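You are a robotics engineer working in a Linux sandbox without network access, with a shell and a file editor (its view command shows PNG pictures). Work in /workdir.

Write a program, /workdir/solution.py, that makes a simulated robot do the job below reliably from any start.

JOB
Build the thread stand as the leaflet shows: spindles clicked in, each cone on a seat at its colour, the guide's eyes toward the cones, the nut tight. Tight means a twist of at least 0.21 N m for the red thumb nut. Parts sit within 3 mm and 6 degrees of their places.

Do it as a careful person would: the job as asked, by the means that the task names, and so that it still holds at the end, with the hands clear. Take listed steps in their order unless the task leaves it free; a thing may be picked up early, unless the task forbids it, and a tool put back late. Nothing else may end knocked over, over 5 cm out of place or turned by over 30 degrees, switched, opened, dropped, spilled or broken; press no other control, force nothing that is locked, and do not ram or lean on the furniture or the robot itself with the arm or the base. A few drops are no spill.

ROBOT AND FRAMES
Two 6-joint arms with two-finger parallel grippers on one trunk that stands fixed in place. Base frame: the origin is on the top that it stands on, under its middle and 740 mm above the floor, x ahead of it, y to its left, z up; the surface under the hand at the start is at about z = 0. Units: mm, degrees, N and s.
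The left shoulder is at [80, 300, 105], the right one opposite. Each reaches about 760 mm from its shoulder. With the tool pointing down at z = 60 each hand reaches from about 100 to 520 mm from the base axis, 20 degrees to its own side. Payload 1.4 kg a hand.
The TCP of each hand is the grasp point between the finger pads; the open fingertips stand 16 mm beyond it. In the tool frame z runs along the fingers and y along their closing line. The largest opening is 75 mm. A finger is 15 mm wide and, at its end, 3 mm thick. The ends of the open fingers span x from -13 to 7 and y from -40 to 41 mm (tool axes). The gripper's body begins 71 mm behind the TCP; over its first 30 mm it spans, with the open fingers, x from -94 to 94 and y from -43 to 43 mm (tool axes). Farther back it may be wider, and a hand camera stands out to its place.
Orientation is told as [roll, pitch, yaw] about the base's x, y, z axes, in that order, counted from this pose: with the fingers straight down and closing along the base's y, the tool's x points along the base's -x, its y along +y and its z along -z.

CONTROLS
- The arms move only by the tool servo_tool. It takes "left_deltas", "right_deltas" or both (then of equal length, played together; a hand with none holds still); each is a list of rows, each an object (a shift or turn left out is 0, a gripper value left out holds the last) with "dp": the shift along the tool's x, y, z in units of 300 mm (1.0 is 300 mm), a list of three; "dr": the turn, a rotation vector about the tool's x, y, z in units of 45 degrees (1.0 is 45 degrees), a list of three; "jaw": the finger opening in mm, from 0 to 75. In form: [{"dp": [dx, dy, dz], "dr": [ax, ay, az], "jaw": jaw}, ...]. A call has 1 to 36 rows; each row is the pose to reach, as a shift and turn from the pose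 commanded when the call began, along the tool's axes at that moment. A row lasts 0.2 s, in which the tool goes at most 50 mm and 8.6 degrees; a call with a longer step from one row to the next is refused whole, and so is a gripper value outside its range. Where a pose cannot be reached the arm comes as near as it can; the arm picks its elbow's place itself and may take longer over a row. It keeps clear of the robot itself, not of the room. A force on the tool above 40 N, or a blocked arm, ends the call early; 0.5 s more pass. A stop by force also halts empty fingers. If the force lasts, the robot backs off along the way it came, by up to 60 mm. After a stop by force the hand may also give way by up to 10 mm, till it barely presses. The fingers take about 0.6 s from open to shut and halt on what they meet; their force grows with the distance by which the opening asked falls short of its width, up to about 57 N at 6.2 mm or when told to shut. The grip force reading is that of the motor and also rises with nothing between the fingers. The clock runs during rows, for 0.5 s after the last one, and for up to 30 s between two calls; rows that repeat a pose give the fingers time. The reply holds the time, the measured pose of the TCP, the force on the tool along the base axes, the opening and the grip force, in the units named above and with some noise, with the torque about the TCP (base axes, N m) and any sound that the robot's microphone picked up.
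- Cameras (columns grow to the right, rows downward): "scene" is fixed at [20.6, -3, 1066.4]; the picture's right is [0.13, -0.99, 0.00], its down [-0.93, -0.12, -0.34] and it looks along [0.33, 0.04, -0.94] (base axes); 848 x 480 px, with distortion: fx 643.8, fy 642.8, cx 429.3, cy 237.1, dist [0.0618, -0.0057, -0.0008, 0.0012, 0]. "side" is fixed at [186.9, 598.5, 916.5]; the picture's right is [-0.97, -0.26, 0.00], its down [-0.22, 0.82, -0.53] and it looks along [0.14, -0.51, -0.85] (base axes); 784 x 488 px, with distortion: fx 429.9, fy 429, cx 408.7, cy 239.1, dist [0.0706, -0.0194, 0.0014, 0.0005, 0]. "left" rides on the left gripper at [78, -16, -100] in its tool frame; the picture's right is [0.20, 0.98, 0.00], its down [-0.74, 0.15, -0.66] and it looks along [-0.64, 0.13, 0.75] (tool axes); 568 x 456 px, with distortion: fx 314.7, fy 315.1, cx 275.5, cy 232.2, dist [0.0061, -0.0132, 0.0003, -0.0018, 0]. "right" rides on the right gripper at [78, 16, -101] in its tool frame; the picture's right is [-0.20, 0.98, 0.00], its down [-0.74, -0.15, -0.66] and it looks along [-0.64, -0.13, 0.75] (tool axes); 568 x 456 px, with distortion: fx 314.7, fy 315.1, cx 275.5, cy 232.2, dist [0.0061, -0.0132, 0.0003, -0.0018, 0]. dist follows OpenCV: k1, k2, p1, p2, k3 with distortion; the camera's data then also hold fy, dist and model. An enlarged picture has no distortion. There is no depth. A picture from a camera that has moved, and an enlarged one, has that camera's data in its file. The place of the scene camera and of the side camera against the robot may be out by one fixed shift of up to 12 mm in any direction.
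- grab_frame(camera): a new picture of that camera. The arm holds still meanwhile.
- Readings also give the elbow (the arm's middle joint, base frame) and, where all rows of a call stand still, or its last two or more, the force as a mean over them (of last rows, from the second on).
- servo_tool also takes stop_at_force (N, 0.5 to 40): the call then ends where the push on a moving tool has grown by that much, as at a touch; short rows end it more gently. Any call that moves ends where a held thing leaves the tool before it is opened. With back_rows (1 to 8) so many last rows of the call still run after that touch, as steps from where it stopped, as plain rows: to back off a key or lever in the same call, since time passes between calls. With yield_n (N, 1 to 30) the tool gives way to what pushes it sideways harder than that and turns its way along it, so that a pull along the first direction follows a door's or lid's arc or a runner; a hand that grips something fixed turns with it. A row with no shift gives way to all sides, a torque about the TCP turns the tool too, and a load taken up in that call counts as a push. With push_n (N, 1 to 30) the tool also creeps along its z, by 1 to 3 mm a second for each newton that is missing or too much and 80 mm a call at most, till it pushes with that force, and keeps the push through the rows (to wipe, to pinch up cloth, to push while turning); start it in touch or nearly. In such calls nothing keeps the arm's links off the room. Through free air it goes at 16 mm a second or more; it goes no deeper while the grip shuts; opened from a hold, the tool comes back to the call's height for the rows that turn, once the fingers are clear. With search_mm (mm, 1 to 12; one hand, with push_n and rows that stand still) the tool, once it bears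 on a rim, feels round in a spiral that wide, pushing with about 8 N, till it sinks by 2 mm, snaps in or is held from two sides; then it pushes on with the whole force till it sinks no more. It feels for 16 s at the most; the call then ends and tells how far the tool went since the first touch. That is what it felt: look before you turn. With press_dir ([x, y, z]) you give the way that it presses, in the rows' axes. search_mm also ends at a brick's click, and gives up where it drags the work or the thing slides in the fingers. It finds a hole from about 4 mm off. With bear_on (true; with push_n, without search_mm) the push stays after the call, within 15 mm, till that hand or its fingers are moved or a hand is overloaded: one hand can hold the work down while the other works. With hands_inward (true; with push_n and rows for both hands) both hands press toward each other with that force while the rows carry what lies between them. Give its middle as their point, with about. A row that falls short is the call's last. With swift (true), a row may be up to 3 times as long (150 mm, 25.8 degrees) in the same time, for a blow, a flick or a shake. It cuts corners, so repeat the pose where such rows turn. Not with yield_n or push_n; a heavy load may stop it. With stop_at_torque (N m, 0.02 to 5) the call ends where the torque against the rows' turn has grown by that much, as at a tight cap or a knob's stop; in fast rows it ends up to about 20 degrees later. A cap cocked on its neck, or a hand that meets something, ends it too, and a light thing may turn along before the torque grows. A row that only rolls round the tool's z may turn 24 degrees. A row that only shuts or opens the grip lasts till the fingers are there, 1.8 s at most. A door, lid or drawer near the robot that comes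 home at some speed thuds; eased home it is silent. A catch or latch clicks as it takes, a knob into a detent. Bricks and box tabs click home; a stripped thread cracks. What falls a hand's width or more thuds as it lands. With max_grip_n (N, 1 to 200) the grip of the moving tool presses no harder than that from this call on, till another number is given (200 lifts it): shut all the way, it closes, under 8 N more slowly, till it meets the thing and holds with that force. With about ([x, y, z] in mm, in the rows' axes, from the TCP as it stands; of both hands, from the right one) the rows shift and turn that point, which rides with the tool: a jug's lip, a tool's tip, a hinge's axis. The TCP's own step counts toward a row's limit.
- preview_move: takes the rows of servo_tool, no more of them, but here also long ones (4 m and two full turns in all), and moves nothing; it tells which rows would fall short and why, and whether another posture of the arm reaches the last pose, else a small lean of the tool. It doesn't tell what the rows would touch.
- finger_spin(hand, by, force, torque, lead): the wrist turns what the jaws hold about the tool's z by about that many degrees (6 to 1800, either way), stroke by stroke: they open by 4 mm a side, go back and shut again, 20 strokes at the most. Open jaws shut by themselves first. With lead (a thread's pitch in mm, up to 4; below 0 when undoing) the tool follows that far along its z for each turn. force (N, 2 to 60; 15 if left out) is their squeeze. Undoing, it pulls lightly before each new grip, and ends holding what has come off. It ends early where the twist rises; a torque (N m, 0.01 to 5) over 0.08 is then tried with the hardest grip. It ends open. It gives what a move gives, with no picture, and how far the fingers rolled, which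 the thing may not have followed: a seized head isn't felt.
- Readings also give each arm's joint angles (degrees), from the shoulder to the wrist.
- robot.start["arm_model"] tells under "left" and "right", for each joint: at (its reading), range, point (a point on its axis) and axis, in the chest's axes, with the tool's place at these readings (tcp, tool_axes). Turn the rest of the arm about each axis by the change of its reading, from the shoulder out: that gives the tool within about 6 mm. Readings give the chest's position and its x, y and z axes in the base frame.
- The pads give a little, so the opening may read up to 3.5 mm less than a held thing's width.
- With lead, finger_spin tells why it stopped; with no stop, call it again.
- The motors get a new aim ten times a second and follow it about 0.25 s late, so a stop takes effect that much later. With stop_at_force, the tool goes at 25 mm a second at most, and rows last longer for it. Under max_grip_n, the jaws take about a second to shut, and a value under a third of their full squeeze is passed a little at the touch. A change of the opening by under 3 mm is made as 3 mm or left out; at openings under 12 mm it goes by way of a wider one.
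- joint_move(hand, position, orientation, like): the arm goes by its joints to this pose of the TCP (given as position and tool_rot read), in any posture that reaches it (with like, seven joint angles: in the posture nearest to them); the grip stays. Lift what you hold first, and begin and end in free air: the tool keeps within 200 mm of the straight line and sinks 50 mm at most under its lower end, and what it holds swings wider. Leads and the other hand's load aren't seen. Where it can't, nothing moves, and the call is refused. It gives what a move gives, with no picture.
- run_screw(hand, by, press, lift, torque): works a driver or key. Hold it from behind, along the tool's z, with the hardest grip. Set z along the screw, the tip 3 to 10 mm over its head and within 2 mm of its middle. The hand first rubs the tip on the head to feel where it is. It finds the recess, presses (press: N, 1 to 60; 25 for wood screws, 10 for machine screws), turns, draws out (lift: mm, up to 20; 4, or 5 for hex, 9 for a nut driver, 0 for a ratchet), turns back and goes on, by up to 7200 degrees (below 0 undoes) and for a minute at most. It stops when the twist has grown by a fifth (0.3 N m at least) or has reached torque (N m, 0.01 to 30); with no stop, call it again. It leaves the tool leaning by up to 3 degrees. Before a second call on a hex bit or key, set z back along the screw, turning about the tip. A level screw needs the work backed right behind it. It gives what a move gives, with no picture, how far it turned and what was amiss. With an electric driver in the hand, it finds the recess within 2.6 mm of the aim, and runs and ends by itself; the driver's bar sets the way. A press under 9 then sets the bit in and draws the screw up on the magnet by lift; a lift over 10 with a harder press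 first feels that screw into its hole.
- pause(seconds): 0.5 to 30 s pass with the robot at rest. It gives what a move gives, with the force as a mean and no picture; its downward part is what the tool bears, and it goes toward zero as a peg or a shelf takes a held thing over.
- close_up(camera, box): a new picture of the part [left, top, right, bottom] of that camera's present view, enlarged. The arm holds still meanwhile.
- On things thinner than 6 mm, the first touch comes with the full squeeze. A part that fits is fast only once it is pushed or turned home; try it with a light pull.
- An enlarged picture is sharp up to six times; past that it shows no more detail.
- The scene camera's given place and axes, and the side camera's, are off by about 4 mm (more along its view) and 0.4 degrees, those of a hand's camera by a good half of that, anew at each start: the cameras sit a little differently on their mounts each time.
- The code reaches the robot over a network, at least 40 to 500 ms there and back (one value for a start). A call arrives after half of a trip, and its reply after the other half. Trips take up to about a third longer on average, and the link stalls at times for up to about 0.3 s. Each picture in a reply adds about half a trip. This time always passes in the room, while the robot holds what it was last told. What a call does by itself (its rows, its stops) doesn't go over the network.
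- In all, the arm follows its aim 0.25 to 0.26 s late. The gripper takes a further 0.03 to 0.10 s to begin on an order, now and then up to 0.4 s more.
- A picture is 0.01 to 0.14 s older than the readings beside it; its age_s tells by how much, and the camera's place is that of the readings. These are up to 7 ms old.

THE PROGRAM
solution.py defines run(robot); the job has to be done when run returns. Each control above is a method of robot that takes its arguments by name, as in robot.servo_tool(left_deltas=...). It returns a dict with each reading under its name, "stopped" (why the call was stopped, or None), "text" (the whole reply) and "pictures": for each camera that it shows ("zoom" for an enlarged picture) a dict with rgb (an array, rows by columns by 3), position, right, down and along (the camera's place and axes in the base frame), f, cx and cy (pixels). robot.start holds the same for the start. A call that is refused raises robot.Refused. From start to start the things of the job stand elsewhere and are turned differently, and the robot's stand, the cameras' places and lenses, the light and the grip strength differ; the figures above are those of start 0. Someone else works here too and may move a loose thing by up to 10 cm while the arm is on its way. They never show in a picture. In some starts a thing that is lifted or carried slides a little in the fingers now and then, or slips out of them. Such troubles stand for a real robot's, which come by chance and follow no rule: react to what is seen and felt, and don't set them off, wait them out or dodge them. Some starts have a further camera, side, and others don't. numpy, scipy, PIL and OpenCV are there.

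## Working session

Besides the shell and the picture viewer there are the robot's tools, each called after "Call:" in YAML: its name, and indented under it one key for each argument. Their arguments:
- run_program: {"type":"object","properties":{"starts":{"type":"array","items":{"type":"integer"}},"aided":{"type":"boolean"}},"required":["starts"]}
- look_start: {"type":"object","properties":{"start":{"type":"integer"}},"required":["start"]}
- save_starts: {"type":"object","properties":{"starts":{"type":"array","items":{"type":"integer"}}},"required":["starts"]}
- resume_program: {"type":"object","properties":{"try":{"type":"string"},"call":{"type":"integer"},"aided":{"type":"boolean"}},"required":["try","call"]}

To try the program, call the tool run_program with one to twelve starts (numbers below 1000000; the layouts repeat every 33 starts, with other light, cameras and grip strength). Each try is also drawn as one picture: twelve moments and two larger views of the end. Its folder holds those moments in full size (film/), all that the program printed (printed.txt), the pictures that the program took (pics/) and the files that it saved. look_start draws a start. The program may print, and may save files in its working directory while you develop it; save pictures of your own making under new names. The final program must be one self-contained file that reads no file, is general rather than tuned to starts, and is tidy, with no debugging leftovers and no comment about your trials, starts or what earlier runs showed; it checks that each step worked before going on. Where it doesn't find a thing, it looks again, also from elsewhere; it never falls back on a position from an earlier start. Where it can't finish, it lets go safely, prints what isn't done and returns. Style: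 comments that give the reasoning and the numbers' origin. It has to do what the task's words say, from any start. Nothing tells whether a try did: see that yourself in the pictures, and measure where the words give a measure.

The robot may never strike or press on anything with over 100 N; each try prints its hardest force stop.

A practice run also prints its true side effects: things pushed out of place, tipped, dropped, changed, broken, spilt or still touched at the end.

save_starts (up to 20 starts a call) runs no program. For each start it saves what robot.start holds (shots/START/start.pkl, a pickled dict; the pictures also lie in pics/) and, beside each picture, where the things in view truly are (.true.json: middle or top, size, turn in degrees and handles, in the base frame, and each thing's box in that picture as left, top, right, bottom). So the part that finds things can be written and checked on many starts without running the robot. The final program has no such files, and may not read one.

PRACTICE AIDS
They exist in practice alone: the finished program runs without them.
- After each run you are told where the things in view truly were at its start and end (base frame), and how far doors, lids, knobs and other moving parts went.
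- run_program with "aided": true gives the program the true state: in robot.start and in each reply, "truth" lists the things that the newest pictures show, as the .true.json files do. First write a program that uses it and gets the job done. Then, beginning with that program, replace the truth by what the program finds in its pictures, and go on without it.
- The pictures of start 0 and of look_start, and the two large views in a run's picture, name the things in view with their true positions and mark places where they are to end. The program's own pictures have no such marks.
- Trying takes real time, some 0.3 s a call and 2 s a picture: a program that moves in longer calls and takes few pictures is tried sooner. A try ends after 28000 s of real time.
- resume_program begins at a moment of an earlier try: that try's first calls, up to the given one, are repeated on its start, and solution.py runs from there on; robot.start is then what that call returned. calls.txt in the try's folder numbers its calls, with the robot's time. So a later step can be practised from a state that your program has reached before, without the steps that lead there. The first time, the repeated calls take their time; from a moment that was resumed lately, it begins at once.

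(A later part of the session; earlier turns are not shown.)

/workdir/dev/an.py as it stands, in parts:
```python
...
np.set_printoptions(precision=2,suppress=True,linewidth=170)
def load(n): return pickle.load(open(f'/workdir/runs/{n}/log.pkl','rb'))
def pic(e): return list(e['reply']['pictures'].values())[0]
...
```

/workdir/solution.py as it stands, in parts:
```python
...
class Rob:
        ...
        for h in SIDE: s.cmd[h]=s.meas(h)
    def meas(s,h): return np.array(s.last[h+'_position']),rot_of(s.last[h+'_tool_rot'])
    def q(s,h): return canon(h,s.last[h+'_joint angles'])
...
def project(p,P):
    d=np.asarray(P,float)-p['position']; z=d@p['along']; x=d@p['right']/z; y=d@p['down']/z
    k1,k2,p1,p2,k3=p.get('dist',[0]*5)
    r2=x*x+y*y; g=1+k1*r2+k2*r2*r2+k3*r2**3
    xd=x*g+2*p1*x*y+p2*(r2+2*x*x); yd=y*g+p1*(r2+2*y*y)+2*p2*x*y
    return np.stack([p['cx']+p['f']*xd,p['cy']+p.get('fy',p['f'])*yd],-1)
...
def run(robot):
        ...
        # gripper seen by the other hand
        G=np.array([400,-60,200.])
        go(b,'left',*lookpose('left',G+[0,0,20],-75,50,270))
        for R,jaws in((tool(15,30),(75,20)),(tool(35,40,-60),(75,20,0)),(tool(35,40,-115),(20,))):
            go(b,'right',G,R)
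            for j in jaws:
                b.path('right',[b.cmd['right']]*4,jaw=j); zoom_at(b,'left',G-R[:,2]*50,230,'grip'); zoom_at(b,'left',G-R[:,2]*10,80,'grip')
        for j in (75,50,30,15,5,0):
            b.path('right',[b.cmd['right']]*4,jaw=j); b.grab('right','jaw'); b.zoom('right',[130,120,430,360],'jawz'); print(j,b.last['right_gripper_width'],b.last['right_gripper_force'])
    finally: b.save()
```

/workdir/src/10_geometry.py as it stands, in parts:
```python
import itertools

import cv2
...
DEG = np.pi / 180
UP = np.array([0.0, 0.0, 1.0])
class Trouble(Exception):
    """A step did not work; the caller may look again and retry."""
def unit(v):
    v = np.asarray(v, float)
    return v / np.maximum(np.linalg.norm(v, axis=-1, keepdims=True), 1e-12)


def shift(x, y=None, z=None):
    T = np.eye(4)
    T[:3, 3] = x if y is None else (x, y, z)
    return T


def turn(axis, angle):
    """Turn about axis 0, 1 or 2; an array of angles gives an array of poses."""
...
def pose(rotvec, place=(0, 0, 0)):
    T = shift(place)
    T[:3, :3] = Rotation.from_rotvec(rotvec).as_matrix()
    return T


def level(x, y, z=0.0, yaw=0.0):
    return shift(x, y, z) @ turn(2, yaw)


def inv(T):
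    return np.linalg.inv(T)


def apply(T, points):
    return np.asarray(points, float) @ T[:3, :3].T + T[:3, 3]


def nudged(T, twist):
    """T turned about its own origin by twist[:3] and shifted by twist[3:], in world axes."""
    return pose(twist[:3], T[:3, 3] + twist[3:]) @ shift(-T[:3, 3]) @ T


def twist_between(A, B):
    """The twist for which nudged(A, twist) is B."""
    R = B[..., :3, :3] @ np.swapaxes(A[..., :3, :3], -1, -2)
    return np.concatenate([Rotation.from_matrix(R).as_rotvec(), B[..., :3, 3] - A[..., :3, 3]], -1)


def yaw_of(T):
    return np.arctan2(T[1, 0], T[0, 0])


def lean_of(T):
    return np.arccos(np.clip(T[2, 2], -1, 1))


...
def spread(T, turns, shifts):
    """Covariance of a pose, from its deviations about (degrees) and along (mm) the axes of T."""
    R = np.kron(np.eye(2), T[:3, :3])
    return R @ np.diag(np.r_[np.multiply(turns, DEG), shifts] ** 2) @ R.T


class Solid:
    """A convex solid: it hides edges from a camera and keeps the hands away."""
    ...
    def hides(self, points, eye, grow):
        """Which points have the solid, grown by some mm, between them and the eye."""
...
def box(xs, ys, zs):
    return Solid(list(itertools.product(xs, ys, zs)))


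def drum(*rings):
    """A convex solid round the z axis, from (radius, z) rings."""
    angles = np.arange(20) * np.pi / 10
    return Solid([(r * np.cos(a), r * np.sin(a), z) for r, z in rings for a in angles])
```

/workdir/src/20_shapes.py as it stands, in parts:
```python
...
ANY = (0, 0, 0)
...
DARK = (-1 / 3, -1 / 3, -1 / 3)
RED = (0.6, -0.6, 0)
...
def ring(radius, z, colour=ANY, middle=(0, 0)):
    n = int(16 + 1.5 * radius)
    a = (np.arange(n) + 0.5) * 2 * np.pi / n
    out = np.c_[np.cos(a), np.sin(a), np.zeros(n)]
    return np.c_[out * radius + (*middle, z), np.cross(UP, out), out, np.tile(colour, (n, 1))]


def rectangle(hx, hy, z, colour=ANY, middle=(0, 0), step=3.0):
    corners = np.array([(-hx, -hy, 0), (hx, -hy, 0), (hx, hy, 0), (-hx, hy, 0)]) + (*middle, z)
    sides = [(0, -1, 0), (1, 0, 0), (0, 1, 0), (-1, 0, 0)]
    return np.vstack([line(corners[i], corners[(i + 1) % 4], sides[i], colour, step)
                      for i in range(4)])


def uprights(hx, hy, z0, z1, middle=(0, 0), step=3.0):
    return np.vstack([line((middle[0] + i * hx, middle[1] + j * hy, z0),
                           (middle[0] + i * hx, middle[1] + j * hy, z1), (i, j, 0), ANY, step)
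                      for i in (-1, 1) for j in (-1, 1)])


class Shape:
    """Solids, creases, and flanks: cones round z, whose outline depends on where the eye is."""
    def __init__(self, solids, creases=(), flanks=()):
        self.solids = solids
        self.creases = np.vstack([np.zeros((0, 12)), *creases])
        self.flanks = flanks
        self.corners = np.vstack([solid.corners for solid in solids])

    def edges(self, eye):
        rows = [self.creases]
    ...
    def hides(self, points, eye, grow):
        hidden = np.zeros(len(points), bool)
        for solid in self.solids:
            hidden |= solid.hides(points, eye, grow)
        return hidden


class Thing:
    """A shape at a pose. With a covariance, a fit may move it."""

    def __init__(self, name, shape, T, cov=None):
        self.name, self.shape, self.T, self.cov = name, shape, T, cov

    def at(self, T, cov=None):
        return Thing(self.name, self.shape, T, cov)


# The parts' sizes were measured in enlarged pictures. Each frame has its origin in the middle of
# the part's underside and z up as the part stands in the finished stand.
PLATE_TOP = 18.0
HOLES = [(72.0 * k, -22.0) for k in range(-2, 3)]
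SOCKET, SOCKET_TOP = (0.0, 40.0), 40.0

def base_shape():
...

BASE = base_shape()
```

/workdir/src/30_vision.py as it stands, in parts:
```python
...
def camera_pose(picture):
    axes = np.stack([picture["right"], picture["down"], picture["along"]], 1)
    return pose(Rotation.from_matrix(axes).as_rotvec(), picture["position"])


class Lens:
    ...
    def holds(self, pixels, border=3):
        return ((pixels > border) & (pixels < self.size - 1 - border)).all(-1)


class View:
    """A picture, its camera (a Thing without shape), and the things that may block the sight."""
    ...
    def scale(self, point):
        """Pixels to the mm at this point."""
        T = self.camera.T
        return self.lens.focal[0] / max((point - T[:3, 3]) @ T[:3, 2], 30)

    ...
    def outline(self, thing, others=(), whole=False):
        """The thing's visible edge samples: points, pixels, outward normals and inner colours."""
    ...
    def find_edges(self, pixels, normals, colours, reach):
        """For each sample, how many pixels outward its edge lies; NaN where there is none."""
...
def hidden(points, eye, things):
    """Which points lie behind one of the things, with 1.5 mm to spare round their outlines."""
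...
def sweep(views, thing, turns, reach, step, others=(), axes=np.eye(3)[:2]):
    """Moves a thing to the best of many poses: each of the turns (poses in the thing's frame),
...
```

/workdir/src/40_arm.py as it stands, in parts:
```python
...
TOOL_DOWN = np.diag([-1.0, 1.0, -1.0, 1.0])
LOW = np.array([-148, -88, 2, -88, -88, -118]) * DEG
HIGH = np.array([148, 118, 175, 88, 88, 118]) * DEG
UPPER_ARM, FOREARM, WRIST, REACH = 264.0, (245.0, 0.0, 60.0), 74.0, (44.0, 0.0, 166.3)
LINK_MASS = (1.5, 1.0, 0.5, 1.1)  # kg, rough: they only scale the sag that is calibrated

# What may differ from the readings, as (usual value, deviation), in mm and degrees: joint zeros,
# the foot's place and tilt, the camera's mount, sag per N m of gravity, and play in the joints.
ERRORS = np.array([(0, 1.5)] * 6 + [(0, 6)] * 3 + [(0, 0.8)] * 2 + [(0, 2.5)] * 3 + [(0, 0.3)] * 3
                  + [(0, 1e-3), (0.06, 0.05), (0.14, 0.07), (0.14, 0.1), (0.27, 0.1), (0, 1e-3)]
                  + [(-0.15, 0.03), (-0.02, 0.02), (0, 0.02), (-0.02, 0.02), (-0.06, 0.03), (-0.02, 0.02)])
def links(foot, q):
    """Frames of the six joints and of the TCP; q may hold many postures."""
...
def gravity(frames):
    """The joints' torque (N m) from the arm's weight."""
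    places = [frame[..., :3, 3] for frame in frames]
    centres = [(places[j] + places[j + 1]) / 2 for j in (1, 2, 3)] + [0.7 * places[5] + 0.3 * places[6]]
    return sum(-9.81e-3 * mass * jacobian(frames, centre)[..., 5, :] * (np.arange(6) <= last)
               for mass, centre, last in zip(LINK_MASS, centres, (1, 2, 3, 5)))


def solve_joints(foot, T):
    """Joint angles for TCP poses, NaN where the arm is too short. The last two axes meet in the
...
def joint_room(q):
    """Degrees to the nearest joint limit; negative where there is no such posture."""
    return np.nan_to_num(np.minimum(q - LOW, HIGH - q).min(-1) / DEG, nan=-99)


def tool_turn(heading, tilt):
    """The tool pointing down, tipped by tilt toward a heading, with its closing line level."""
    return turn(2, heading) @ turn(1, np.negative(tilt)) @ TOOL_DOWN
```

```bash
cd /workdir; python3 - <<'E'
s=open('src/20_shapes.py').read()
s=s.replace('''        self.corners = np.vstack([solid.corners for solid in solids])
''','''        self.corners = np.vstack([solid.corners for solid in solids])
        self.low, self.high = self.corners.min(0), self.corners.max(0)
''')
s=s.replace('''            hidden |= solid.hides(points, eye, grow)
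        return hidden

''','''            hidden |= solid.hides(points, eye, grow)
        return hidden

    def gap(self, points):
        return np.min([solid.gap(points) for solid in self.solids], 0)

    @functools.cached_property
    def skin(self):
        """Points on the surface, closer together on small solids."""
        return np.vstack([solid.skin(np.clip(solid.radius / 5, 6, 30)) for solid in self.solids])

''')
s=s.replace('''        self.name, self.shape, self.T, self.cov = name, shape, T, cov

    def at(self, T, cov=None):
        return Thing(self.name, self.shape, T, cov)
''','''        self.name, self.shape, self.T, self.cov = name, shape, T, cov

    def at(self, T, cov=None):
        return Thing(self.name, self.shape, T, cov)

    def middle(self):
        return apply(self.T, (self.shape.low + self.shape.high) / 2)

    def size(self):
        return np.linalg.norm(self.shape.high - self.shape.low)
''')
s=s.replace('''BASE = base_shape()
''','''def mast_shape():
    solids = [box((-7, 7), (-7, 7), (0, SHOULDER)), box((-4.75, 4.75), (-4.75, 4.75), (SHOULDER, 173)),
              drum((3, 173), (3, 192), (2, 193))]
    creases = [uprights(7, 7, 0, SHOULDER), rectangle(7, 7, 0), rectangle(7, 7, SHOULDER),
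               uprights(4.75, 4.75, SHOULDER, 173, step=1.5), rectangle(4.75, 4.75, 173, step=1.5),
               ring(2, 193)]
    return Shape(solids, creases, [(2.9, 176, 2.9, 191, ANY)])


def bar_shape():
    solids = [box((-155, 155), (-9, 9), (0, 12))]
    creases = [rectangle(155, 9, 0, step=5), rectangle(155, 9, 12, step=5), uprights(155, 9, 0, 12),
               rectangle(5, 5, 12, step=1.5)]
    for x, _ in HOLES:
        solids.append(box((x - 5.5, x + 5.5), (-37, -9), (5, 7)))
    return Shape(solids, creases)


SHOULDER = 163.0
BASE, MAST, BAR = base_shape(), mast_shape(), bar_shape()
SPINDLE = Shape([drum((5, 0), (5, 93), (2.5, 96)), drum((9, 15), (9, 18))],
                [ring(9, 18), ring(5, 93), ring(2.5, 96)], [(5, 20, 5, 92, ANY)])
SEAT = Shape([drum((27, 0), (27, 4)), drum((13, 4), (11.75, 28), (8.5, 34))],
             [ring(27, 0), ring(27, 4), ring(8.5, 34), ring(5.5, 34, DARK)], [(13, 6, 11.75, 28, ANY)])
CONE = Shape([drum((25.5, 0), (25, 6)), drum((23, 6), (18, 90)), drum((12, 90), (10.5, 100))],
             [ring(25.5, 0), ring(18, 90), ring(10.5, 100), ring(8.3, 100, DARK)],
             [(23, 8, 18, 88, ANY), (12, 91, 10.5, 99, ANY)])
NUT = Shape([drum((15, 0), (15, 12))], [ring(15, 0, RED), ring(15, 12), ring(3, 12)])
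RACK = Shape([box((-130, 130), (-21, 21), (0, 24))],
             [rectangle(130, 21, 24, step=6), rectangle(130, 21, 0, step=6)])
REST = Shape([box((-115, 115), (-20, 20), (0, 14))], [rectangle(115, 20, 0, step=6)])


def finger_solids(side, opening):
    """Three slices of a finger; each row is z, its outer edges along x, and its thickness."""
    rows = [(15, -7, 6.5, 3), (-12, -32, 8, 9), (-38, -64, 9, 21), (-50, -100, 10, 30), (-72, -100, 10, 35)]
    cuts = [[(x, side * (opening / 2 + y), z) for x in xs for y in (0, thickness)]
            for z, *xs, thickness in rows]
    return [Solid(cuts[0] + cuts[1]), Solid(cuts[1] + cuts[2]), Solid(cuts[2] + cuts[3] + cuts[4])]


@functools.lru_cache(None)
def hand_shape(opening):
    """The gripper in the tool frame, as the other hand's camera shows it."""
    motor = Solid(drum((29, -88), (29, -200)).corners - (44, 0, 0))
    return Shape([*finger_solids(-1, opening), *finger_solids(1, opening), motor,
                  box((-100, 10), (-45, 45), (-90, -71)), box((-95, -70), (-30, 30), (-110, -90))])


# The camera's case and its bracket, in the camera's frame, then the arm's links in their frames.
CAMERA_CASE = Shape([box((-22, 22), (-13, 13), (-26, -1))])
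BRACKET = Shape([box((-20, 76), (-22, 22), (-126, -110))])
LINKS = [Shape([drum((55, 0), (55, 150))]), Shape([box((-40, 40), (-48, 48), (-40, 300))]),
         Shape([box((-40, 275), (-40, 40), (-35, 95))]), Shape([box((-38, 38), (-45, 45), (-105, 35))])]
''')
open('src/20_shapes.py','w').write(s)
s=open('src/10_geometry.py').read()
s=s.replace('import itertools\n','import functools\nimport itertools\n')
s=s.replace('''    return np.asarray(points, float) @ T[:3, :3].T + T[:3, 3]
''','''    """Points moved by a pose, or by each of many poses."""
    place = T[..., :3, 3] if T.ndim == 2 else T[..., None, :3, 3]
    return np.asarray(points, float) @ np.swapaxes(T[..., :3, :3], -1, -2) + place
''')
open('src/10_geometry.py','w').write(s)
E
cat > src/45_armclass.py <<'E'


def eased(distance):
    """Shares of a way that is so many full rows long, with a soft start and end."""
    n = int(np.ceil(1.5 * distance)) + 1
    t = np.arange(1, n + 1) / n
    return t * t * (3 - 2 * t)


class Arm:
    """One arm: its readings (q), its command (aim), and the model that tells where it truly is."""

    def __init__(self, cell, name):
        self.cell, self.name = cell, name
        self.side = 1 if name == "right" else -1
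        self.foot = shift(*cell.reply["arm_model"][name]["point"][0][:2], 0)
        self.errors = ERRORS[:, 0].copy()
        self.q = self.aim = solve_joints(self.foot, self.read_pose())
        self.mount = inv(self.read_pose()) @ camera_pose(cell.reply["pictures"][name])
        self.way = np.zeros(6)  # on which side of its play each joint lies, -1 to 1
        self.load = np.zeros(6)  # the part of the command's lead that only carries weight
        self.held = self.in_hand = None

    def reading(self, what):
        return np.array(self.cell.reply[f"{self.name}_{what}"])

    def read_pose(self):
        turned = Rotation.from_euler("xyz", self.reading("tool_rot"), degrees=True)
        return pose(turned.as_rotvec(), self.reading("position")) @ TOOL_DOWN

    def update(self):
        q = solve_joints(self.foot, self.read_pose())
        self.way = np.clip(self.way + (q - self.q) / (0.15 * DEG), -1, 1)
        self.q = q
        if self.held:
            self.held.T = self.tcp() @ self.in_hand

    # The model.
    def true_foot(self, errors):
        return self.foot @ pose((*errors[9:11] * DEG, 0), errors[6:9])

    def bias(self, q, way, errors):
        return (errors[:6] + errors[17:23] * gravity(links(self.foot, q)) + errors[23:] * way) * DEG

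    def frames(self, q, way=0, errors=None):
        errors = self.errors if errors is None else errors
        return links(self.true_foot(errors), q + self.bias(q, way, errors))

    def lens_mount(self, errors=None):
        errors = self.errors if errors is None else errors
        return shift(errors[11:14]) @ self.mount @ pose(errors[14:17] * DEG)

    def tcp(self):
        return self.frames(self.q, self.way)[-1]

    def joints_for(self, T, way=0):
        """The readings at which the TCP is truly at T."""
        q = solve_joints(self.true_foot(self.errors), T)
        return q - self.bias(q - self.errors[:6] * DEG, way, self.errors)

    def body(self, q=None, opening=None):
        """The hand and the links as things, at present or for many postures."""
        frames = self.frames(self.q, self.way) if q is None else self.frames(q)
        opening = self.reading("gripper_width") if opening is None else opening
        return [Thing("hand", hand_shape(2 * round(float(opening) / 2)), frames[-1]),
                Thing("camera", CAMERA_CASE, frames[-1] @ self.lens_mount()),
                Thing("bracket", BRACKET, frames[-1]),
                *(Thing("link", LINKS[j], frames[j]) for j in (3, 2, 1, 0))]

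    # Motion.
    def send(self, aims, jaw=None, **options):
        """Commands these postures, one to a row. A call's rows count from its first pose, so
        16 rows of 8 degrees keep their turn under half a circle."""
        for first in range(0, len(aims), 16):
            batch = np.array(aims[first:first + 16])
            rows = [{"dp": (T[:3, 3] / 300).tolist(),
                     "dr": (Rotation.from_matrix(T[:3, :3]).as_rotvec() / (45 * DEG)).tolist(),
                     **({} if jaw is None else {"jaw": float(jaw)})}
                    for T in inv(links(self.foot, self.aim)[-1]) @ links(self.foot, batch)[-1]]
            reply = self.cell.call("servo_tool", **{self.name + "_deltas": rows}, **options)
            self.aim = batch[-1]
            if reply["stopped"] or "out of reach" in reply["text"]:
                self.take_up_command()
                raise Trouble(f"the {self.name} arm stopped: {reply['stopped'] or 'out of reach'}")

    def take_up_command(self):
        """Rows count from the command, which a stop leaves unknown. joint_move sets it anew."""
        T = links(self.foot, self.q + self.load)[-1]
        self.aim = self.q + self.load
        turned = Rotation.from_matrix((T @ TOOL_DOWN)[:3, :3]).as_euler("xyz", degrees=True)
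        self.cell.call("joint_move", hand=self.name, position=T[:3, 3].tolist(),
                       orientation=turned.tolist())

    def follow(self, postures, jaw=None):
        """Goes through the postures; each joint's command leads by what its friction takes."""
        lead, resting, aims, start = self.aim - self.q, self.q, [], self.q
        for q in postures:
            moving = np.abs(q - resting) > 0.05 * DEG
            lead = np.where(moving, self.load + np.sign(q - resting) * FRICTION, lead)
            resting = np.where(moving, q, resting)
            aims.append(np.clip(resting + lead, LOW, HIGH))
        self.send(aims + aims[-1:], jaw)
        ran = np.abs(self.q - start) > 0.3 * DEG
        rest = self.aim - self.q - np.sign(self.way) * FRICTION
        self.load = np.where(ran & (np.abs(rest) < 2 * FRICTION), (self.load + rest) / 2, self.load)

    def line_to(self, T, pace=25.0):
        """Postures along the straight line to T, up to pace mm apart."""
        start = self.tcp()
        twist = twist_between(start, T)
        rows = max(np.linalg.norm(twist[3:]) / pace, np.linalg.norm(twist[:3]) / (6 * DEG))
        poses = np.array([nudged(start, twist * share) for share in eased(rows)])
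        plain = self.joints_for(poses)
        if joint_room(plain).min() < 0.5:
            raise Trouble(f"the {self.name} arm cannot reach along that line")
        steps = np.diff(np.vstack([self.joints_for(start), plain]), axis=0)
        ways = itertools.accumulate(steps, lambda way, step: np.clip(way + step / (0.08 * DEG), -1, 1),
                                    initial=self.way)
        return self.joints_for(poses, np.array(list(ways))[1:])

    def glide(self, T, pace=25.0, jaw=None):
        self.follow(self.line_to(T, pace), jaw)

    def settle(self, T, within=0.5, point=(0, 0, 0)):
        """Creeps up to T till a point on the hand (tool frame) is within so many mm."""
        for _ in range(4):
            if np.linalg.norm(apply(T, point) - apply(self.tcp(), point)) < within:
                break
            self.glide(T)

    def jaws(self, opening, rows=4, **options):
        self.send([self.aim] * rows, opening, **options)
E
python3 - <<'E'
s=open('/workdir/src/40_arm.py').read()
s=s.replace('''LINK_MASS = (1.5, 1.0, 0.5, 1.1)  # kg, rough: they only scale the sag that is calibrated
''','''LINK_MASS = (1.5, 1.0, 0.5, 1.1)  # kg, rough: they only scale the sag that is calibrated
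FRICTION = np.array([0.28, 0.55, 0.65, 0.5, 0.45, 0.37]) * DEG  # how far a joint rests behind its aim
''')
open('/workdir/src/40_arm.py','w').write(s)
E
cat > src/50_cell.py <<'E'


# ----------------------------------------------------------------------------------------------
# The cell: both arms, the cameras and all that is known to stand on the table.
# ----------------------------------------------------------------------------------------------
FAR = 40.0  # clearances beyond this all count the same


def clearance(movers, obstacles):
    """The least gap between the movers, which have many poses each, and the obstacles."""
    points = np.concatenate([apply(m.T, m.shape.skin) for m in movers], -2).astype(np.float32)
    gaps = np.full(len(points), FAR)
    low, high = points.min(1), points.max(1)
    for thing in obstacles:
        corners = apply(thing.T, thing.shape.corners)
        lo, hi = corners.min(0) - FAR, corners.max(0) + FAR
        rows = np.flatnonzero(((high > lo) & (low < hi)).all(1))
        row, column = np.nonzero(((points[rows] > lo) & (points[rows] < hi)).all(2))
        if len(row):
            np.minimum.at(gaps, rows[row], thing.shape.gap(apply(inv(thing.T), points[rows[row], column])))
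    return gaps


class Cell:
    def __init__(self, robot):
        self.robot, self.reply = robot, robot.start
        self.random = np.random.default_rng(0)
        self.arms = [Arm(self, "left"), Arm(self, "right")]
        self.fixed = {name: picture for name, picture in robot.start["pictures"].items()
                      if name not in ("left", "right")}
        self.places = {name: camera_pose(picture) for name, picture in self.fixed.items()}
        self.lenses = {name: Lens(picture) for name, picture in robot.start["pictures"].items()}
        self.things = []
        # The table, and the pole of the scene camera, which stands between the arms.
        self.fixtures = [Thing("table", Shape([box((-500, 1500), (-1500, 1500), (-100, 0))]), np.eye(4)),
                         Thing("pole", Shape([drum((45, 0), (45, 1000))]), np.eye(4))]
        # Till the table has been looked over, the hands stay above the tallest part (200 mm).
        self.unknown = [Thing("unknown", Shape([box((130, 900), (-900, 900), (0, 205)),
                                                box((570, 900), (-900, 900), (0, 330))]), np.eye(4))]

    def call(self, name, **arguments):
        try:
            reply = getattr(self.robot, name)(**arguments)
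        except self.robot.Refused as refusal:
            raise Trouble(f"{name} was refused: {refusal}")
        if "left_position" in reply:
            self.reply = reply
            for arm in self.arms:
                arm.update()
        return reply

    def other(self, arm):
        return self.arms[arm is self.arms[0]]

    # Pictures.
    def view(self, eye, about=None, width=None):
        """A picture by an arm or a fixed camera; enlarged if a point and a width (mm) are given."""
        name = eye.name if isinstance(eye, Arm) else eye
        T = eye.tcp() @ eye.lens_mount() if isinstance(eye, Arm) else self.places[name]
        lens = self.lenses[name]
        if about is None:
            picture = self.call("grab_frame", camera=name)["pictures"][name]
        else:
            local = apply(inv(T), about)
            # Six times is the most that an enlarged picture resolves.
            half = np.clip(width / 2 * lens.focal[0] / max(local[2], 30), lens.size[1] / 12, lens.size[1] / 2)
            half = half * lens.size / lens.size[1]
            middle = np.clip(lens.project(local), half, lens.size - half)
            frame = [int(round(v)) for v in (*(middle - half), *(middle + half))]
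            picture = self.call("close_up", camera=name, box=frame)["pictures"]["zoom"]
        return View(picture, Thing(name, None, T), self.blockers(eye))

    def blockers(self, eye):
        return [part for arm in self.arms for part in arm.body()
                if not (arm is eye and part.name in ("camera", "bracket"))] + self.fixtures[1:] * (eye != "scene")

    # Keeping clear.
    def room(self, arm, postures, opening=None, ignore=(), cargo=None):
        """For each posture, the clearance of the arm and of what it carries."""
        hand, camera, bracket, wrist, forearm, upper_arm, turret = arm.body(postures, opening)
        held, in_hand = cargo or (arm.held, arm.in_hand)
        around = [t for t in self.things + self.unknown + self.fixtures if t is not held and t not in ignore]
        around += self.other(arm).body()
        movers = [hand, camera, bracket, *([held.at(hand.T @ in_hand)] if held else [])]
        own_foot = arm.body()[-1]
        # The links are only roughly known, so they keep 10 mm more.
        return np.minimum(clearance(movers, [*around, own_foot]),
                          clearance([wrist, forearm], around) - 10)

    def raised(self, arm, q, rise):
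        """The posture with the hand so much higher; it tips outward where the wrist runs out."""
        T = arm.frames(q)[-1]
        inward = unit((arm.foot[:3, 3] - T[:3, 3]) * (1, 1, 0))
        for pull in (0, 30, 60, 100, 150):
            high = arm.joints_for(shift(UP * rise + inward * pull) @ T)
            if np.isfinite(high).all():
                return np.clip(high, LOW + 3 * DEG, HIGH - 3 * DEG)
        return q

    def rows_through(self, arm, corners):
        """Postures along straight lines in joint space, paced to 40 mm and 7 degrees a row."""
        fine = np.vstack([np.linspace(a, b, 30) for a, b in zip(corners, corners[1:])])
        poses = links(arm.foot, fine)[-1]
        steps = twist_between(poses[:-1], poses[1:])
        rows = np.maximum.reduce([np.linalg.norm(steps[:, 3:], axis=1) / 40,
                                  np.linalg.norm(steps[:, :3], axis=1) / (7 * DEG),
                                  np.abs(np.diff(fine, axis=0)).max(1) / (9 * DEG)])
        done = np.r_[0, np.cumsum(rows + 1e-9)]
        # Three rows to speed up and three to slow down.
        speeds = np.minimum(1, np.minimum(*(np.arange(1, int(done[-1]) + 5)[::k] for k in (1, -1))) / 4)
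        marks = np.cumsum(speeds) / speeds.sum() * done[-1]
        return np.stack([np.interp(marks, done, joint) for joint in fine.T], 1)

    def route(self, arm, goal, opening=None, ignore=()):
        """Rows to a posture that keep 25 mm from all things, less only near the two ends."""
        heights = [arm.frames(q)[-1][2, 3] for q in (arm.q, goal)]
        best = (-np.inf, None)
        for height in (0, 140, 200, 260, 320, 400):
            tops = [self.raised(arm, q, max(height - z, 25 * (height > 0))) for q, z in zip((arm.q, goal), heights)]
            rows = self.rows_through(arm, [arm.q, *(tops if height else []), goal])
            path = np.vstack([arm.q, rows])
            checked = np.vstack([path[0], np.stack([(path[1:] + path[:-1]) / 2, path[1:]], 1).reshape(-1, 6)])
            gaps = self.room(arm, checked, opening, ignore)
            places = links(arm.foot, checked)[-1][:, :3, 3]
            ends = [gaps[k] - 3 + 0.2 * np.linalg.norm(places - places[k], axis=1) for k in (0, -1)]
            spare = (gaps - np.minimum(np.minimum(*ends), 25)).min()
            if spare > best[0]:
                best = (spare, rows)
            if spare >= 0:
                break
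        return best[1] if best[0] > -8 else None

    def travel(self, arm, goal, opening=None, ignore=()):
        widest = None if opening is None else max(opening, float(arm.reading("gripper_width")))
        rows = self.route(arm, goal, widest, ignore)
        if rows is None:
            raise Trouble(f"no free way for the {arm.name} arm")
        arm.follow(rows, opening)

    def park(self, arm):
        """High up and turned to its own side, where it is out of the way and of the pictures."""
        heading = -arm.side * 50 * DEG
        place = arm.foot[:3, 3] + (290 * np.cos(heading), 290 * np.sin(heading), 330)
        goal = arm.joints_for(shift(place) @ tool_turn(heading, 40 * DEG))
        if np.abs(goal - arm.q).max() > 3 * DEG:
            self.travel(arm, goal)

    # Looking.
    def outlooks(self, arm, target, distance, elevation, bearing=(-180, 180), count=4000):
        """Postures in which the hand's camera has the target in the half of its picture that
        the fingers leave free. The ranges tell where the camera may be, seen from the target."""
        far, up, round_, roll = (self.random.uniform(*span, count) for span in
                                 (distance, np.multiply(elevation, DEG), np.multiply(bearing, DEG), (-np.pi, np.pi)))
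        T = shift(target) @ turn(2, round_) @ turn(1, -up - np.pi / 2)
        T[:, :3, 3] -= T[:, :3, 2] * far[:, None]
        postures = arm.joints_for(T @ turn(2, roll) @ turn(0, -19 * DEG) @ inv(arm.lens_mount()))
        # Near its own foot the arm would refuse to go on.
        frames = links(arm.foot, np.nan_to_num(postures))
        outside = np.min([np.linalg.norm((T[:, :2, 3] - arm.foot[:2, 3]), axis=1)
                          for T in (frames[-1], frames[-1] @ arm.mount)], 0) > 150
        return postures[(joint_room(postures) > 6) & outside & (np.abs(postures[:, 0]) < 110 * DEG)]

    def sight(self, arm, q, points, things):
        """The share of the points that the arm's camera would see from this posture."""
        hand = arm.body(q)[0]
        T = hand.T @ arm.lens_mount()
        inside = self.lenses[arm.name].holds(self.lenses[arm.name].project(apply(inv(T), points)), 10)
        return (inside & ~hidden(points, T[:3, 3], [hand, *self.other(arm).body(), *things])).mean()

    def go_and_look(self, arm, postures, points, things, costs=0.0, needed=0.85):
        """Goes to the nearest of the postures that is free and shows the points."""
        order = np.argsort(costs + np.linalg.norm((postures - arm.q) * (1, 1, 1, 0.7, 0.7, 0.5), axis=1))
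        ranked = []
        for q in postures[order[:150]]:
            share = self.sight(arm, q, points, things)
            if share > 0.3 and self.room(arm, q[None])[0] > 20:
                ranked.append((-min(share, needed), len(ranked), q))
                if sum(entry[0] == -needed for entry in ranked) == 3:
                    break
        for _, _, q in sorted(ranked)[:6]:
            rows = self.route(arm, q)
            if rows is not None:
                arm.follow(rows)
                return True
        return False
E
cat > src/60_calibrate.py <<'E'


# ----------------------------------------------------------------------------------------------
# Calibration. Each arm looks at the stand's base from several postures. The base's edges tell
# where the camera truly was, and the arm's model is fitted to that.
# ----------------------------------------------------------------------------------------------
def rise_from_start(cell):
    """Straight up, tipping outward as the wrist needs it, and then to the parking places."""
    for arm in cell.arms:
        arm.take_up_command()
        arm.glide(shift(arm.tcp()[:3, 3] + 160 * UP) @ tool_turn(arm.q[0], 35 * DEG), 35)
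        cell.park(arm)


def sight_base(cell, arm, base, doubt):
    """One picture's measure of the base, which may appear up to doubt mm off its place."""
    view = cell.view(arm)
    seen = base.at(base.T)
    if doubt > 4:
        sweep([view], seen, turn(2, np.arange(-6, 6.1, 1.5) * DEG * doubt / 50), doubt, doubt / 10)
    for reach in (max(doubt / 6, 4), 3):
        seen.cov = spread(seen.T, (4, 4, 3), (10, 10, 15))
        fit([view], [seen], reach, cell.things[1:])
    note("base sighting", arm.name, [view], [seen], twist_between(base.T, seen.T))
    if seen.support < 0.6 or seen.seen < 120:
        return None
    # The model itself is good to about 0.08 degrees and 0.35 mm.
    cov = seen.posterior + spread(seen.T, [0.08] * 3, [0.35] * 3)
    return arm.q, arm.way, inv(view.camera.T) @ seen.T, np.linalg.cholesky(inv(cov)).T


def fit_model(sightings, base, guess):
    """Fits the errors of the arms, and the base's place on the table. Returns the misfits."""
    arms = [arm for arm in sightings if sightings[arm]]
    data = {arm: [np.array(column) for column in zip(*sightings[arm])] for arm in arms}

    def unpack(x):
        T = nudged(guess, np.array([0, 0, 0.6 * DEG * x[2], 6 * x[0], 6 * x[1], 0]))
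        return T, ERRORS[:, 0] + ERRORS[:, 1] * x[3:].reshape(len(arms), -1)

    def misfit(x):
        T, errors = unpack(x)
        parts = []
        for arm, e in zip(arms, errors):
            q, way, seen, weight = data[arm]
            twists = twist_between(T, arm.frames(q, way, e)[-1] @ arm.lens_mount(e) @ seen)
            parts.append(np.einsum("nij,nj->ni", weight, twists).ravel())
        return np.concatenate([*parts, x])

    start = np.concatenate([np.zeros(3), *((arm.errors - ERRORS[:, 0]) / ERRORS[:, 1] for arm in arms)])
    result = least_squares(misfit, start, loss="soft_l1", f_scale=3, max_nfev=25)
    base.T, errors = unpack(result.x)
    for arm, e in zip(arms, errors):
        arm.errors = e
    return np.linalg.norm(result.fun[:-len(start)].reshape(-1, 6), axis=1)


def calibrate(cell, base):
    guess, sightings = base.T, {arm: [] for arm in cell.arms}
    marks = BASE.creases[::8, :3]
    for arm in cell.arms:
        postures = cell.outlooks(arm, base.middle(), (260, 430), (40, 88), count=20000)
        postures = postures[cell.random.permutation(len(postures))[:500]]
        visited = []
        for _ in range(14):
            if len(sightings[arm]) == 9:
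                break
            # Postures unlike those so far tell most about the joints.
            novelty = np.min([np.linalg.norm(postures - q, axis=1) for q in visited or [arm.q]], 0)
            if not cell.go_and_look(arm, postures, apply(base.T, marks), [], -3 * novelty * bool(visited)):
                break
            visited.append(arm.q)
            sighting = sight_base(cell, arm, base, (50, 40, 30, 20, 12)[min(len(sightings[arm]), 4)])
            if sighting:
                sightings[arm].append(sighting)
                misfits = fit_model(sightings, base, guess)
        if len(sightings[arm]) < 5:
            raise Trouble(f"the {arm.name} camera does not show the base clearly")
        note("model", arm.name, misfits, arm.errors)
        cell.park(arm)
E
cat > dev/devtools.py <<'E'


# ---- development only ----
import os, pickle, time, traceback
np.set_printoptions(precision=2, suppress=True, linewidth=200)
class Spy:
    def __init__(s, robot):
        s.r = robot; s.start = robot.start; s.Refused = robot.Refused; s.log = []; s.n = 0; s.clock = 0
    def __getattr__(s, name):
        def f(**k):
            t = time.time()
            try: r = getattr(s.r, name)(**k)
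            except s.Refused as e:
                s.log.append(dict(name=name, args=k, refused=str(e))); raise
            s.n += 1; s.clock = r.get('clock', s.clock)
            lite = dict(r); lite['pictures'] = {c: {a: b for a, b in p.items() if a != 'rgb'} for c, p in r.get('pictures', {}).items()}
            s.log.append(dict(name=name, args=k, reply=lite, n=s.n, dt=time.time() - t))
            for l in r['text'].split('\n'):
                if name not in ('close_up', 'grab_frame') and not l.startswith(('clock', 'left_', 'right_', 'chest', 'left joints', 'right joints', 'truth')): say('   |', l[:200])
            return r
        return f
SPY = None; NOTE_N = [0]; LINES = []; DRAW = [True]
def say(*a):
    LINES.append(f'[{SPY.n if SPY else 0}] ' + ' '.join(str(x) for x in a))
    if ECHO[0]: print(LINES[-1])
ECHO = [False]
def overlay(view, things, others=()):
    im = np.ascontiguousarray(np.clip(view.image, 0, 255).astype(np.uint8)[..., ::-1])
    for t in things:
        pts, px, nr, col = view.outline(t, [*things, *others])
        if not len(pts): continue
        sc = view.scale(pts.mean(0)); off = view.find_edges(px, nr, col, 1.5 + 0.15 * sc)
        for p, o in zip(px, off):
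            cv2.circle(im, (int(round(p[0] * 8)), int(round(p[1] * 8))), 8, (0, 255, 0) if abs(o) < 0.8 + 0.15 * sc else (0, 0, 255), -1, cv2.LINE_AA, 3)
    return im
def note(*a):
    out = []; views = things = None
    for x in a:
        if isinstance(x, list) and x and isinstance(x[0], View): views = x
        elif isinstance(x, list) and x and isinstance(x[0], Thing):
            things = x; out += [f'<{t.name} {t.T[:3, 3].round(1)} lean {lean_of(t.T) / DEG:.1f} yaw {yaw_of(t.T) / DEG:.1f} sup {getattr(t, "support", -1):.2f}/{getattr(t, "seen", -1)}>' for t in x]
        elif isinstance(x, np.ndarray) and x.shape == (6,) and np.abs(x[:3]).max() < 0.5: out.append(f'rot{(x[:3] / DEG).round(2)} mm{x[3:].round(2)}')
        elif isinstance(x, (float, np.floating)): out.append(f'{x:.2f}')
        else: out.append(x)
    if views and things and DRAW[0]:
        NOTE_N[0] += 1; os.makedirs('ov', exist_ok=True)
        ims = [overlay(v, things, CELL[0].things if CELL[0] and False else ()) for v in views]; H = max(i.shape[0] for i in ims)
        name = f'ov_{NOTE_N[0]:03d}.jpg'
        cv2.imwrite(name, np.hstack([np.pad(i, ((0, H - i.shape[0]), (0, 2), (0, 0))) for i in ims]), [1, 85]); out.append(name)
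    say(*out)
CELL = [None]
def truth_things(start):
    return start.get('truth', [])
def dev_run(robot, body):
    global SPY
    SPY = Spy(robot); t0 = time.time(); c0 = time.process_time()
    try: body(SPY)
    except Exception:
        say(traceback.format_exc()); print(traceback.format_exc()[-900:])
    finally:
        start = dict(robot.start)
        pickle.dump(dict(start=start, log=SPY.log), open('log.pkl', 'wb'))
        open('notes.txt', 'w').write('\n'.join(LINES) + '\n')
        print(f'calls {SPY.n} clock {SPY.clock:.0f} real {time.time() - t0:.0f} cpu {time.process_time() - c0:.0f}')
E
cat > dev/build.py <<'E'
import sys,glob
src=''.join(open(f).read() for f in sorted(glob.glob('/workdir/src/*.py')))
extra=''.join(open(f).read() for f in ['/workdir/dev/devtools.py']+sys.argv[1:])
open('/workdir/solution.py','w').write(src+extra)
E
cat > dev/fake.py <<'E'
"""A kinematic stand-in for the robot, to catch slips of the pen before a real run; and a replay of logged runs."""
import sys,pickle,json,glob,os,numpy as np,cv2,importlib.util
from scipy.spatial.transform import Rotation as Ro
def load_module(path='/workdir/solution.py'):
    sp=importlib.util.spec_from_file_location('sol',path); m=importlib.util.module_from_spec(sp); sys.modules['sol']=m; sp.loader.exec_module(m); return m
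class Refused(Exception): pass
class End(BaseException): pass
class Replay:
    Refused=Refused
    def __init__(s,run,strict=True):
        s.dir=f'/workdir/runs/{run}'; d=pickle.load(open(s.dir+'/log.pkl','rb')); s.start=d['start']; s.log=d['log']; s.i=0; s.stop=None
    def __getattr__(s,name):
        def f(**k):
            if s.i>=len(s.log): raise End('log over')
            e=s.log[s.i]
            if s.stop and e.get('n',0)>=s.stop: raise End('stop')
            s.i+=1
            if e['name']!=name: raise End(f'diverged at {s.i}: {name} vs {e["name"]}')
            if 'refused' in e: raise Refused(e['refused'])
            return s.reply(e)
        return f
    def reply(s,e):
        r=dict(e['reply']); r['pictures']={}
        for c,p in e['reply']['pictures'].items():
            fs=glob.glob(f'{s.dir}/pics/{e["n"]:03d}_*.png'); r['pictures'][c]=dict(p,rgb=cv2.imread(fs[0])[...,::-1].copy())
        return r
class Fake:
    Refused=Refused
    def __init__(s,n,m):
        s.start=pickle.load(open(f'/workdir/shots/{n}/start.pkl','rb')); s.m=m; T={}
        for f in glob.glob(f'/workdir/shots/{n}/pics/*.true.json'):
            for t in json.load(open(f))['things']: T[(t['name'],tuple(t['centre']))]=t
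        s.start['truth']=list(T.values()); s.state={k:v for k,v in s.start.items() if k not in('pictures',)}; s.state['text']=''; s.state['pictures']={}
    def get(s,h): return s.m.pose(Ro.from_euler('xyz',s.state[h+'_tool_rot'],degrees=True).as_rotvec(),s.state[h+'_position'])@s.m.TOOL_DOWN
    def put(s,h,T): s.state[h+'_position']=T[:3,3].tolist(); s.state[h+'_tool_rot']=Ro.from_matrix((T@s.m.TOOL_DOWN)[:3,:3]).as_euler('xyz',degrees=True).tolist()
    def joint_move(s,hand,position,orientation,**k):
        s.state[hand+'_position']=position; s.state[hand+'_tool_rot']=orientation; return dict(s.state)
    def servo_tool(s,**k):
        for h in('left','right'):
            if h+'_deltas' in k:
                T0=s.get(h); prev=np.eye(4)
                for r in k[h+'_deltas']:
                    T=s.m.pose(np.array(r['dr'])*np.pi/4,np.array(r['dp'])*300); w=s.m.twist_between(prev,T); prev=T
                    if np.linalg.norm(w[3:])>50 or np.degrees(np.linalg.norm(w[:3]))>8.6: raise Refused(f'long row {np.linalg.norm(w[3:])} {np.degrees(np.linalg.norm(w[:3]))}')
                    if 'jaw' in r: s.state[h+'_gripper_width']=r['jaw']
                s.put(h,T0@T); s.state['clock']+=0.2*len(k[h+'_deltas'])+.5
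        return dict(s.state)
    def pause(s,**k): return dict(s.state)
    def grab_frame(s,camera): return dict(s.state,pictures={camera:s.start['pictures'][camera]})
    def close_up(s,camera,box): return dict(text='',pictures={'zoom':s.start['pictures'][camera]})
E
cat > dev/x1.py <<'E'
def from_truth(t):
    shape = {'thread stand base': BASE, 'grey cone seat': SEAT, 'square mast': MAST, 'thread guide bar': BAR, 'steel spindle': SPINDLE}.get(t['name'], CONE if 'cone' in t['name'] else NUT)
    name = {BASE: 'base', SEAT: 'seat', MAST: 'mast', BAR: 'bar', SPINDLE: 'spindle', NUT: 'nut'}.get(shape, t['name'].split()[0] + ' cone')
    return Thing(name, shape, level(*t['centre'][:2], t['foot_top_z'][0], t['yaw'] * DEG))
def survey_postures(cell, arm):
    for x, y in [(230, 600), (430, 560), (480, 300), (270, 250), (450, 20)]:
        yield np.array([x, -arm.side * y, 0.])
def body(robot):
    cell = CELL[0] = Cell(robot)
    base = [from_truth(t) for t in robot.start['truth'] if 'base' in t['name']][0]
    true = base.T
    base.T = base.T @ level(4, -3, 0, 0.5 * DEG) if False else base.T
    cell.things = [base]
    rise_from_start(cell)
    views = [cell.view(name) for name in cell.fixed]
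    calibrate(cell, base)
    note('base', [base], twist_between(true, base.T))
    for arm in cell.arms:
        for target in survey_postures(cell, arm):
            postures = cell.outlooks(arm, target, (420, 520), (60, 89), count=8000)
            ok = cell.go_and_look(arm, postures, target + np.array([(a, b, 0) for a in (-110, 0, 110) for b in (-110, 0, 110)]), [])
            note('survey', arm.name, target, ok, len(postures), arm.q / DEG)
            if ok: views.append(cell.view(arm))
        cell.park(arm)
    pickle.dump(dict(errors=[a.errors for a in cell.arms], base=base.T), open('cal.pkl', 'wb'))
def run(robot): dev_run(robot, body)
E
python3 dev/build.py dev/x1.py; mkdir -p /tmp/w; cd /tmp/w; cat > /workdir/dev/tf.py <<'E'
import sys; sys.path.insert(0,'/workdir/dev')
from fake import *
m=load_module(); m.ECHO[0]=True; m.DRAW[0]=False
if len(sys.argv)>2: exec(sys.argv[2])
m.run(Fake(int(sys.argv[1]),m))
E
time python3 /workdir/dev/tf.py 0 "
def sb(cell,arm,base,doubt):
    print(arm.name,(arm.q/m.DEG).round(),arm.tcp()[:3,3].round()); return arm.q,arm.way,m.inv(arm.tcp()@arm.lens_mount())@base.T,np.diag([500,500,500,2,2,2.])
m.sight_base=sb"
```

```text
[1]    | 
[2]    | 
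[3]    | 
[4]    | 
[5]    | 
[6]    | 
[9]    | 
[10]    | 
left [-12.   4.  85.  79.  36. -93.] [344. 102. 249.]
[11]    | 
[12]    | 
[13]    | 
left [-76. -17. 101.  72. -35. 109.] [247.  73. 270.]
[13] Traceback (most recent call last):
  File "/workdir/solution.py", line 1038, in dev_run
    try: body(SPY)
         ~~~~^^^^^
  File "/workdir/solution.py", line 1061, in body
    calibrate(cell, base)
    ~~~~~~~~~^^^^^^^^^^^^
  File "/workdir/solution.py", line 979, in calibrate
    raise Trouble(f"the {arm.name} camera does not show the base clearly")
sol.Trouble: the left camera does not show the base clearly

Traceback (most recent call last):
  File "/workdir/solution.py", line 1038, in dev_run
    try: body(SPY)
         ~~~~^^^^^
  File "/workdir/solution.py", line 1061, in body
    calibrate(cell, base)
    ~~~~~~~~~^^^^^^^^^^^^
  File "/workdir/solution.py", line 979, in calibrate
    raise Trouble(f"the {arm.name} camera does not show the base clearly")
sol.Trouble: the left camera does not show the base clearly

calls 13 clock 26 real 1 cpu 2
real	0m1.878s
user	0m2.101s
sys	0m0.140s
```

```bash
cd /workdir; python3 - <<'E'
s=open('src/50_cell.py').read()
old=s[s.index('        order = np.argsort(costs + np'):]
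new='''        costs = costs + np.linalg.norm((postures - arm.q) * (1, 1, 1, 0.7, 0.7, 0.5), axis=1)
        ranked = []
        for q in itertools.islice(self.free(arm, postures[np.argsort(costs)]), 120):
            share = self.sight(arm, q, points, things)
            if share > 0.3:
                ranked.append((-min(share, needed), len(ranked), q))
            if sum(entry[0] == -needed for entry in ranked) == 3:
                break
        for _, _, q in sorted(ranked)[:6]:
            rows = self.route(arm, q)
            if rows is not None:
                arm.follow(rows)
                return True
        return False

    def free(self, arm, postures):
        """Those of the postures, in their order, that keep 20 mm from everything."""
        for first in range(0, len(postures), 40):
            batch = postures[first:first + 40]
            yield from batch[self.room(arm, batch) > 20]
'''
s=s.replace(old,new)
open('src/50_cell.py','w').write(s)
s=open('dev/devtools.py').read()
s=s.replace("if name not in ('close_up', 'grab_frame') and not","if l and name not in ('close_up', 'grab_frame') and not")
open('dev/devtools.py','w').write(s)
E
python3 dev/build.py dev/x1.py; cd /tmp/w; time python3 /workdir/dev/tf.py 0 "
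def sb(cell,arm,base,doubt):
    print(arm.name,(arm.q/m.DEG).round(),arm.tcp()[:3,3].round()); return arm.q,arm.way,m.inv(arm.tcp()@arm.lens_mount())@base.T,np.diag([500,500,500,2,2,2.])
m.sight_base=sb
print([len(s.skin) for s in (m.hand_shape(74),m.CAMERA_CASE,m.BRACKET,*m.LINKS,m.CONE,m.BAR,m.SPINDLE,m.MAST)])" | cut -c1-150
```

```text
[1054, 162, 126, 190, 150, 138, 162, 358, 91, 81, 41]
left [-42. -16.  92.  76.  -1.  95.] [304. 145. 259.]
left [-78. -12.  99.  73. -36. 106.] [247.  55. 258.]
left [-61.  -0.  81.  81. -19. 107.] [302.  55. 262.]
left [-62. -23. 100.  72. -20. 112.] [272. 110. 280.]
left [-62.  -6.  86.  79. -19.  91.] [287.  82. 264.]
left [-65.  -9.  85.  81. -24.  99.] [278.  81. 286.]
left [-65.  -7.  87.  80. -22.  98.] [279.  76. 271.]
left [-66.  -9.  85.  81. -24.  99.] [277.  81. 288.]
left [-65.  -7.  86.  80. -22.  98.] [279.  76. 272.]
[18] model left [0. 0. 0. 0. 0. 0. 0. 0. 0.] [ 0.    0.    0.    0.    0.    0.    0.    0.    0.    0.    0.    0.    0.    0.    0.    0.    0.    0
right [ 33. -17.  94.  74. -17.  56.] [228. -92. 260.]
right [  66.   -6.   90.   75.   25. -111.] [286. -50. 257.]
right [  69.  -16.  101.   69.   27. -105.] [267. -76. 257.]
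right [  69.  -15.  100.   70.   26. -106.] [267. -74. 256.]
right [  70.  -17.  102.   69.   28. -105.] [266. -77. 257.]
right [  69.  -15.  100.   70.   26. -106.] [267. -74. 257.]
right [  70.  -17.  102.   69.   28. -105.] [266. -77. 257.]
right [  69.  -16.  100.   70.   26. -106.] [266. -74. 257.]
right [  70.  -17.  102.   69.   28. -105.] [266. -77. 257.]
[33] model right [0. 0. 0. 0. 0. 0. 0. 0. 0. 0. 0. 0. 0. 0. 0. 0. 0. 0.] [ 0.    0.    0.    0.    0.    0.    0.    0.    0.    0.    0.    0.    0. 
[36] base <base [357.   2.   0.] lean 0.0 yaw -89.0 sup -1.00/-1> rot[0. 0. 0.] mm[0. 0. 0.]
[38] survey left [230. 600.   0.] True 2 [ 91.99 -39.58 108.97  81.93  27.61 -85.75]
[40] survey left [430. 560.   0.] True 33 [ 82.02 -25.41  99.26  79.46  44.92 -98.21]
[42] survey left [480. 300.   0.] True 40 [ 51.21 -28.68 108.62  80.58  46.72 -88.89]
[43] survey left [270. 250.   0.] False 0 [ 51.21 -28.68 108.62  80.58  46.72 -88.89]
[44] survey left [450.  20.   0.] True 63 [ 10.82 -11.34  94.6   75.74  48.2  -96.37]
[47] survey right [ 230. -600.    0.] False 0 [-50.38  -6.46  65.2   80.82  -0.6    0.25]
[48] survey right [ 430. -560.    0.] True 41 [-62.15 -10.64  89.05  77.48 -31.06  63.9 ]
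[50] survey right [ 480. -300.    0.] True 27 [-40.44 -21.28  97.2   82.48 -39.44  85.22]
[51] survey right [ 270. -250.    0.] False 0 [-40.44 -21.28  97.2   82.48 -39.44  85.22]
[52] survey right [450. -20.   0.] True 59 [ -4.53 -15.1   90.94  76.61 -42.17  98.88]
calls 55 clock 104 real 6 cpu 11
real	0m5.968s
user	0m11.428s
sys	0m0.112s
```

```bash
cd /workdir; cat > /tmp/w/a.py <<'E'
import sys; sys.path.insert(0,'/workdir/dev')
from fake import *
m=load_module(); D=m.DEG
c=m.Cell(Fake(0,m)); a=c.arms[0]
for q in [(0,-10,80,80,45,-100),(0,-15,85,80,40,-105),(0,-10,75,80,35,-110),(0,0,70,80,35,-110),(0,5,60,80,35,-110),(0,0,70,80,25,-110),(0,10,60,80,28,-110)]:
    q=np.array(q)*D; T=a.frames(q)[-1]; C=T@a.lens_mount(); f=a.foot[:3,3]
    hits=[]
    for u,v in((-.85,-.7),(.85,-.7),(-.85,-.1),(.85,-.1),(0,-.4)):
        d=C[:3,:3]@[u,v,1]; hits.append((C[:3,3]-f-d*C[2,3]/d[2])[:2].round())
    print((q/D).round(),'tcp',(T[:3,3]-f).round(),'cam',(C[:3,3]-f).round(),*hits,c.room(a,q[None]))
E
python3 /tmp/w/a.py
```

```text
[   0.  -10.   80.   80.   45. -100.] tcp [ 272. -148.  365.] cam [ 238. -130.  486.] [1130. -532.] [  59. -594.] [ 929. -111.] [  14. -308.] [ 425. -391.] [30.]
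[   0.  -15.   85.   80.   40. -105.] tcp [ 259. -139.  350.] cam [ 230. -130.  474.] [ 997. -378.] [  76. -568.] [825. -32.] [  -0. -307.] [ 401. -335.] [30.]
[   0.  -10.   75.   80.   35. -110.] tcp [ 291. -129.  374.] cam [ 258. -127.  497.] [1134. -289.] [ 165. -562.] [917.  69.] [  59. -312.] [ 473. -303.] [30.]
[   0.    0.   70.   80.   35. -110.] tcp [ 337. -129.  349.] cam [ 315. -127.  475.] [1002. -262.] [ 181. -551.] [840.  41.] [  74. -311.] [ 472. -290.] [30.]
[   0.    5.   60.   80.   35. -110.] tcp [ 361. -129.  376.] cam [ 328. -127.  499.] [1203. -289.] [ 233. -564.] [986.  69.] [ 127. -313.] [ 543. -304.] [30.]
[   0.    0.   70.   80.   25. -110.] tcp [ 347. -108.  331.] cam [ 326. -127.  456.] [ 975. -129.] [ 240. -431.] [849. 165.] [ 117. -244.] [ 480. -196.] [30.]
[   0.   10.   60.   80.   28. -110.] tcp [ 390. -114.  331.] cam [ 369. -127.  457.] [1019. -167.] [ 271. -461.] [884. 123.] [ 153. -262.] [ 522. -222.] [30.]
```

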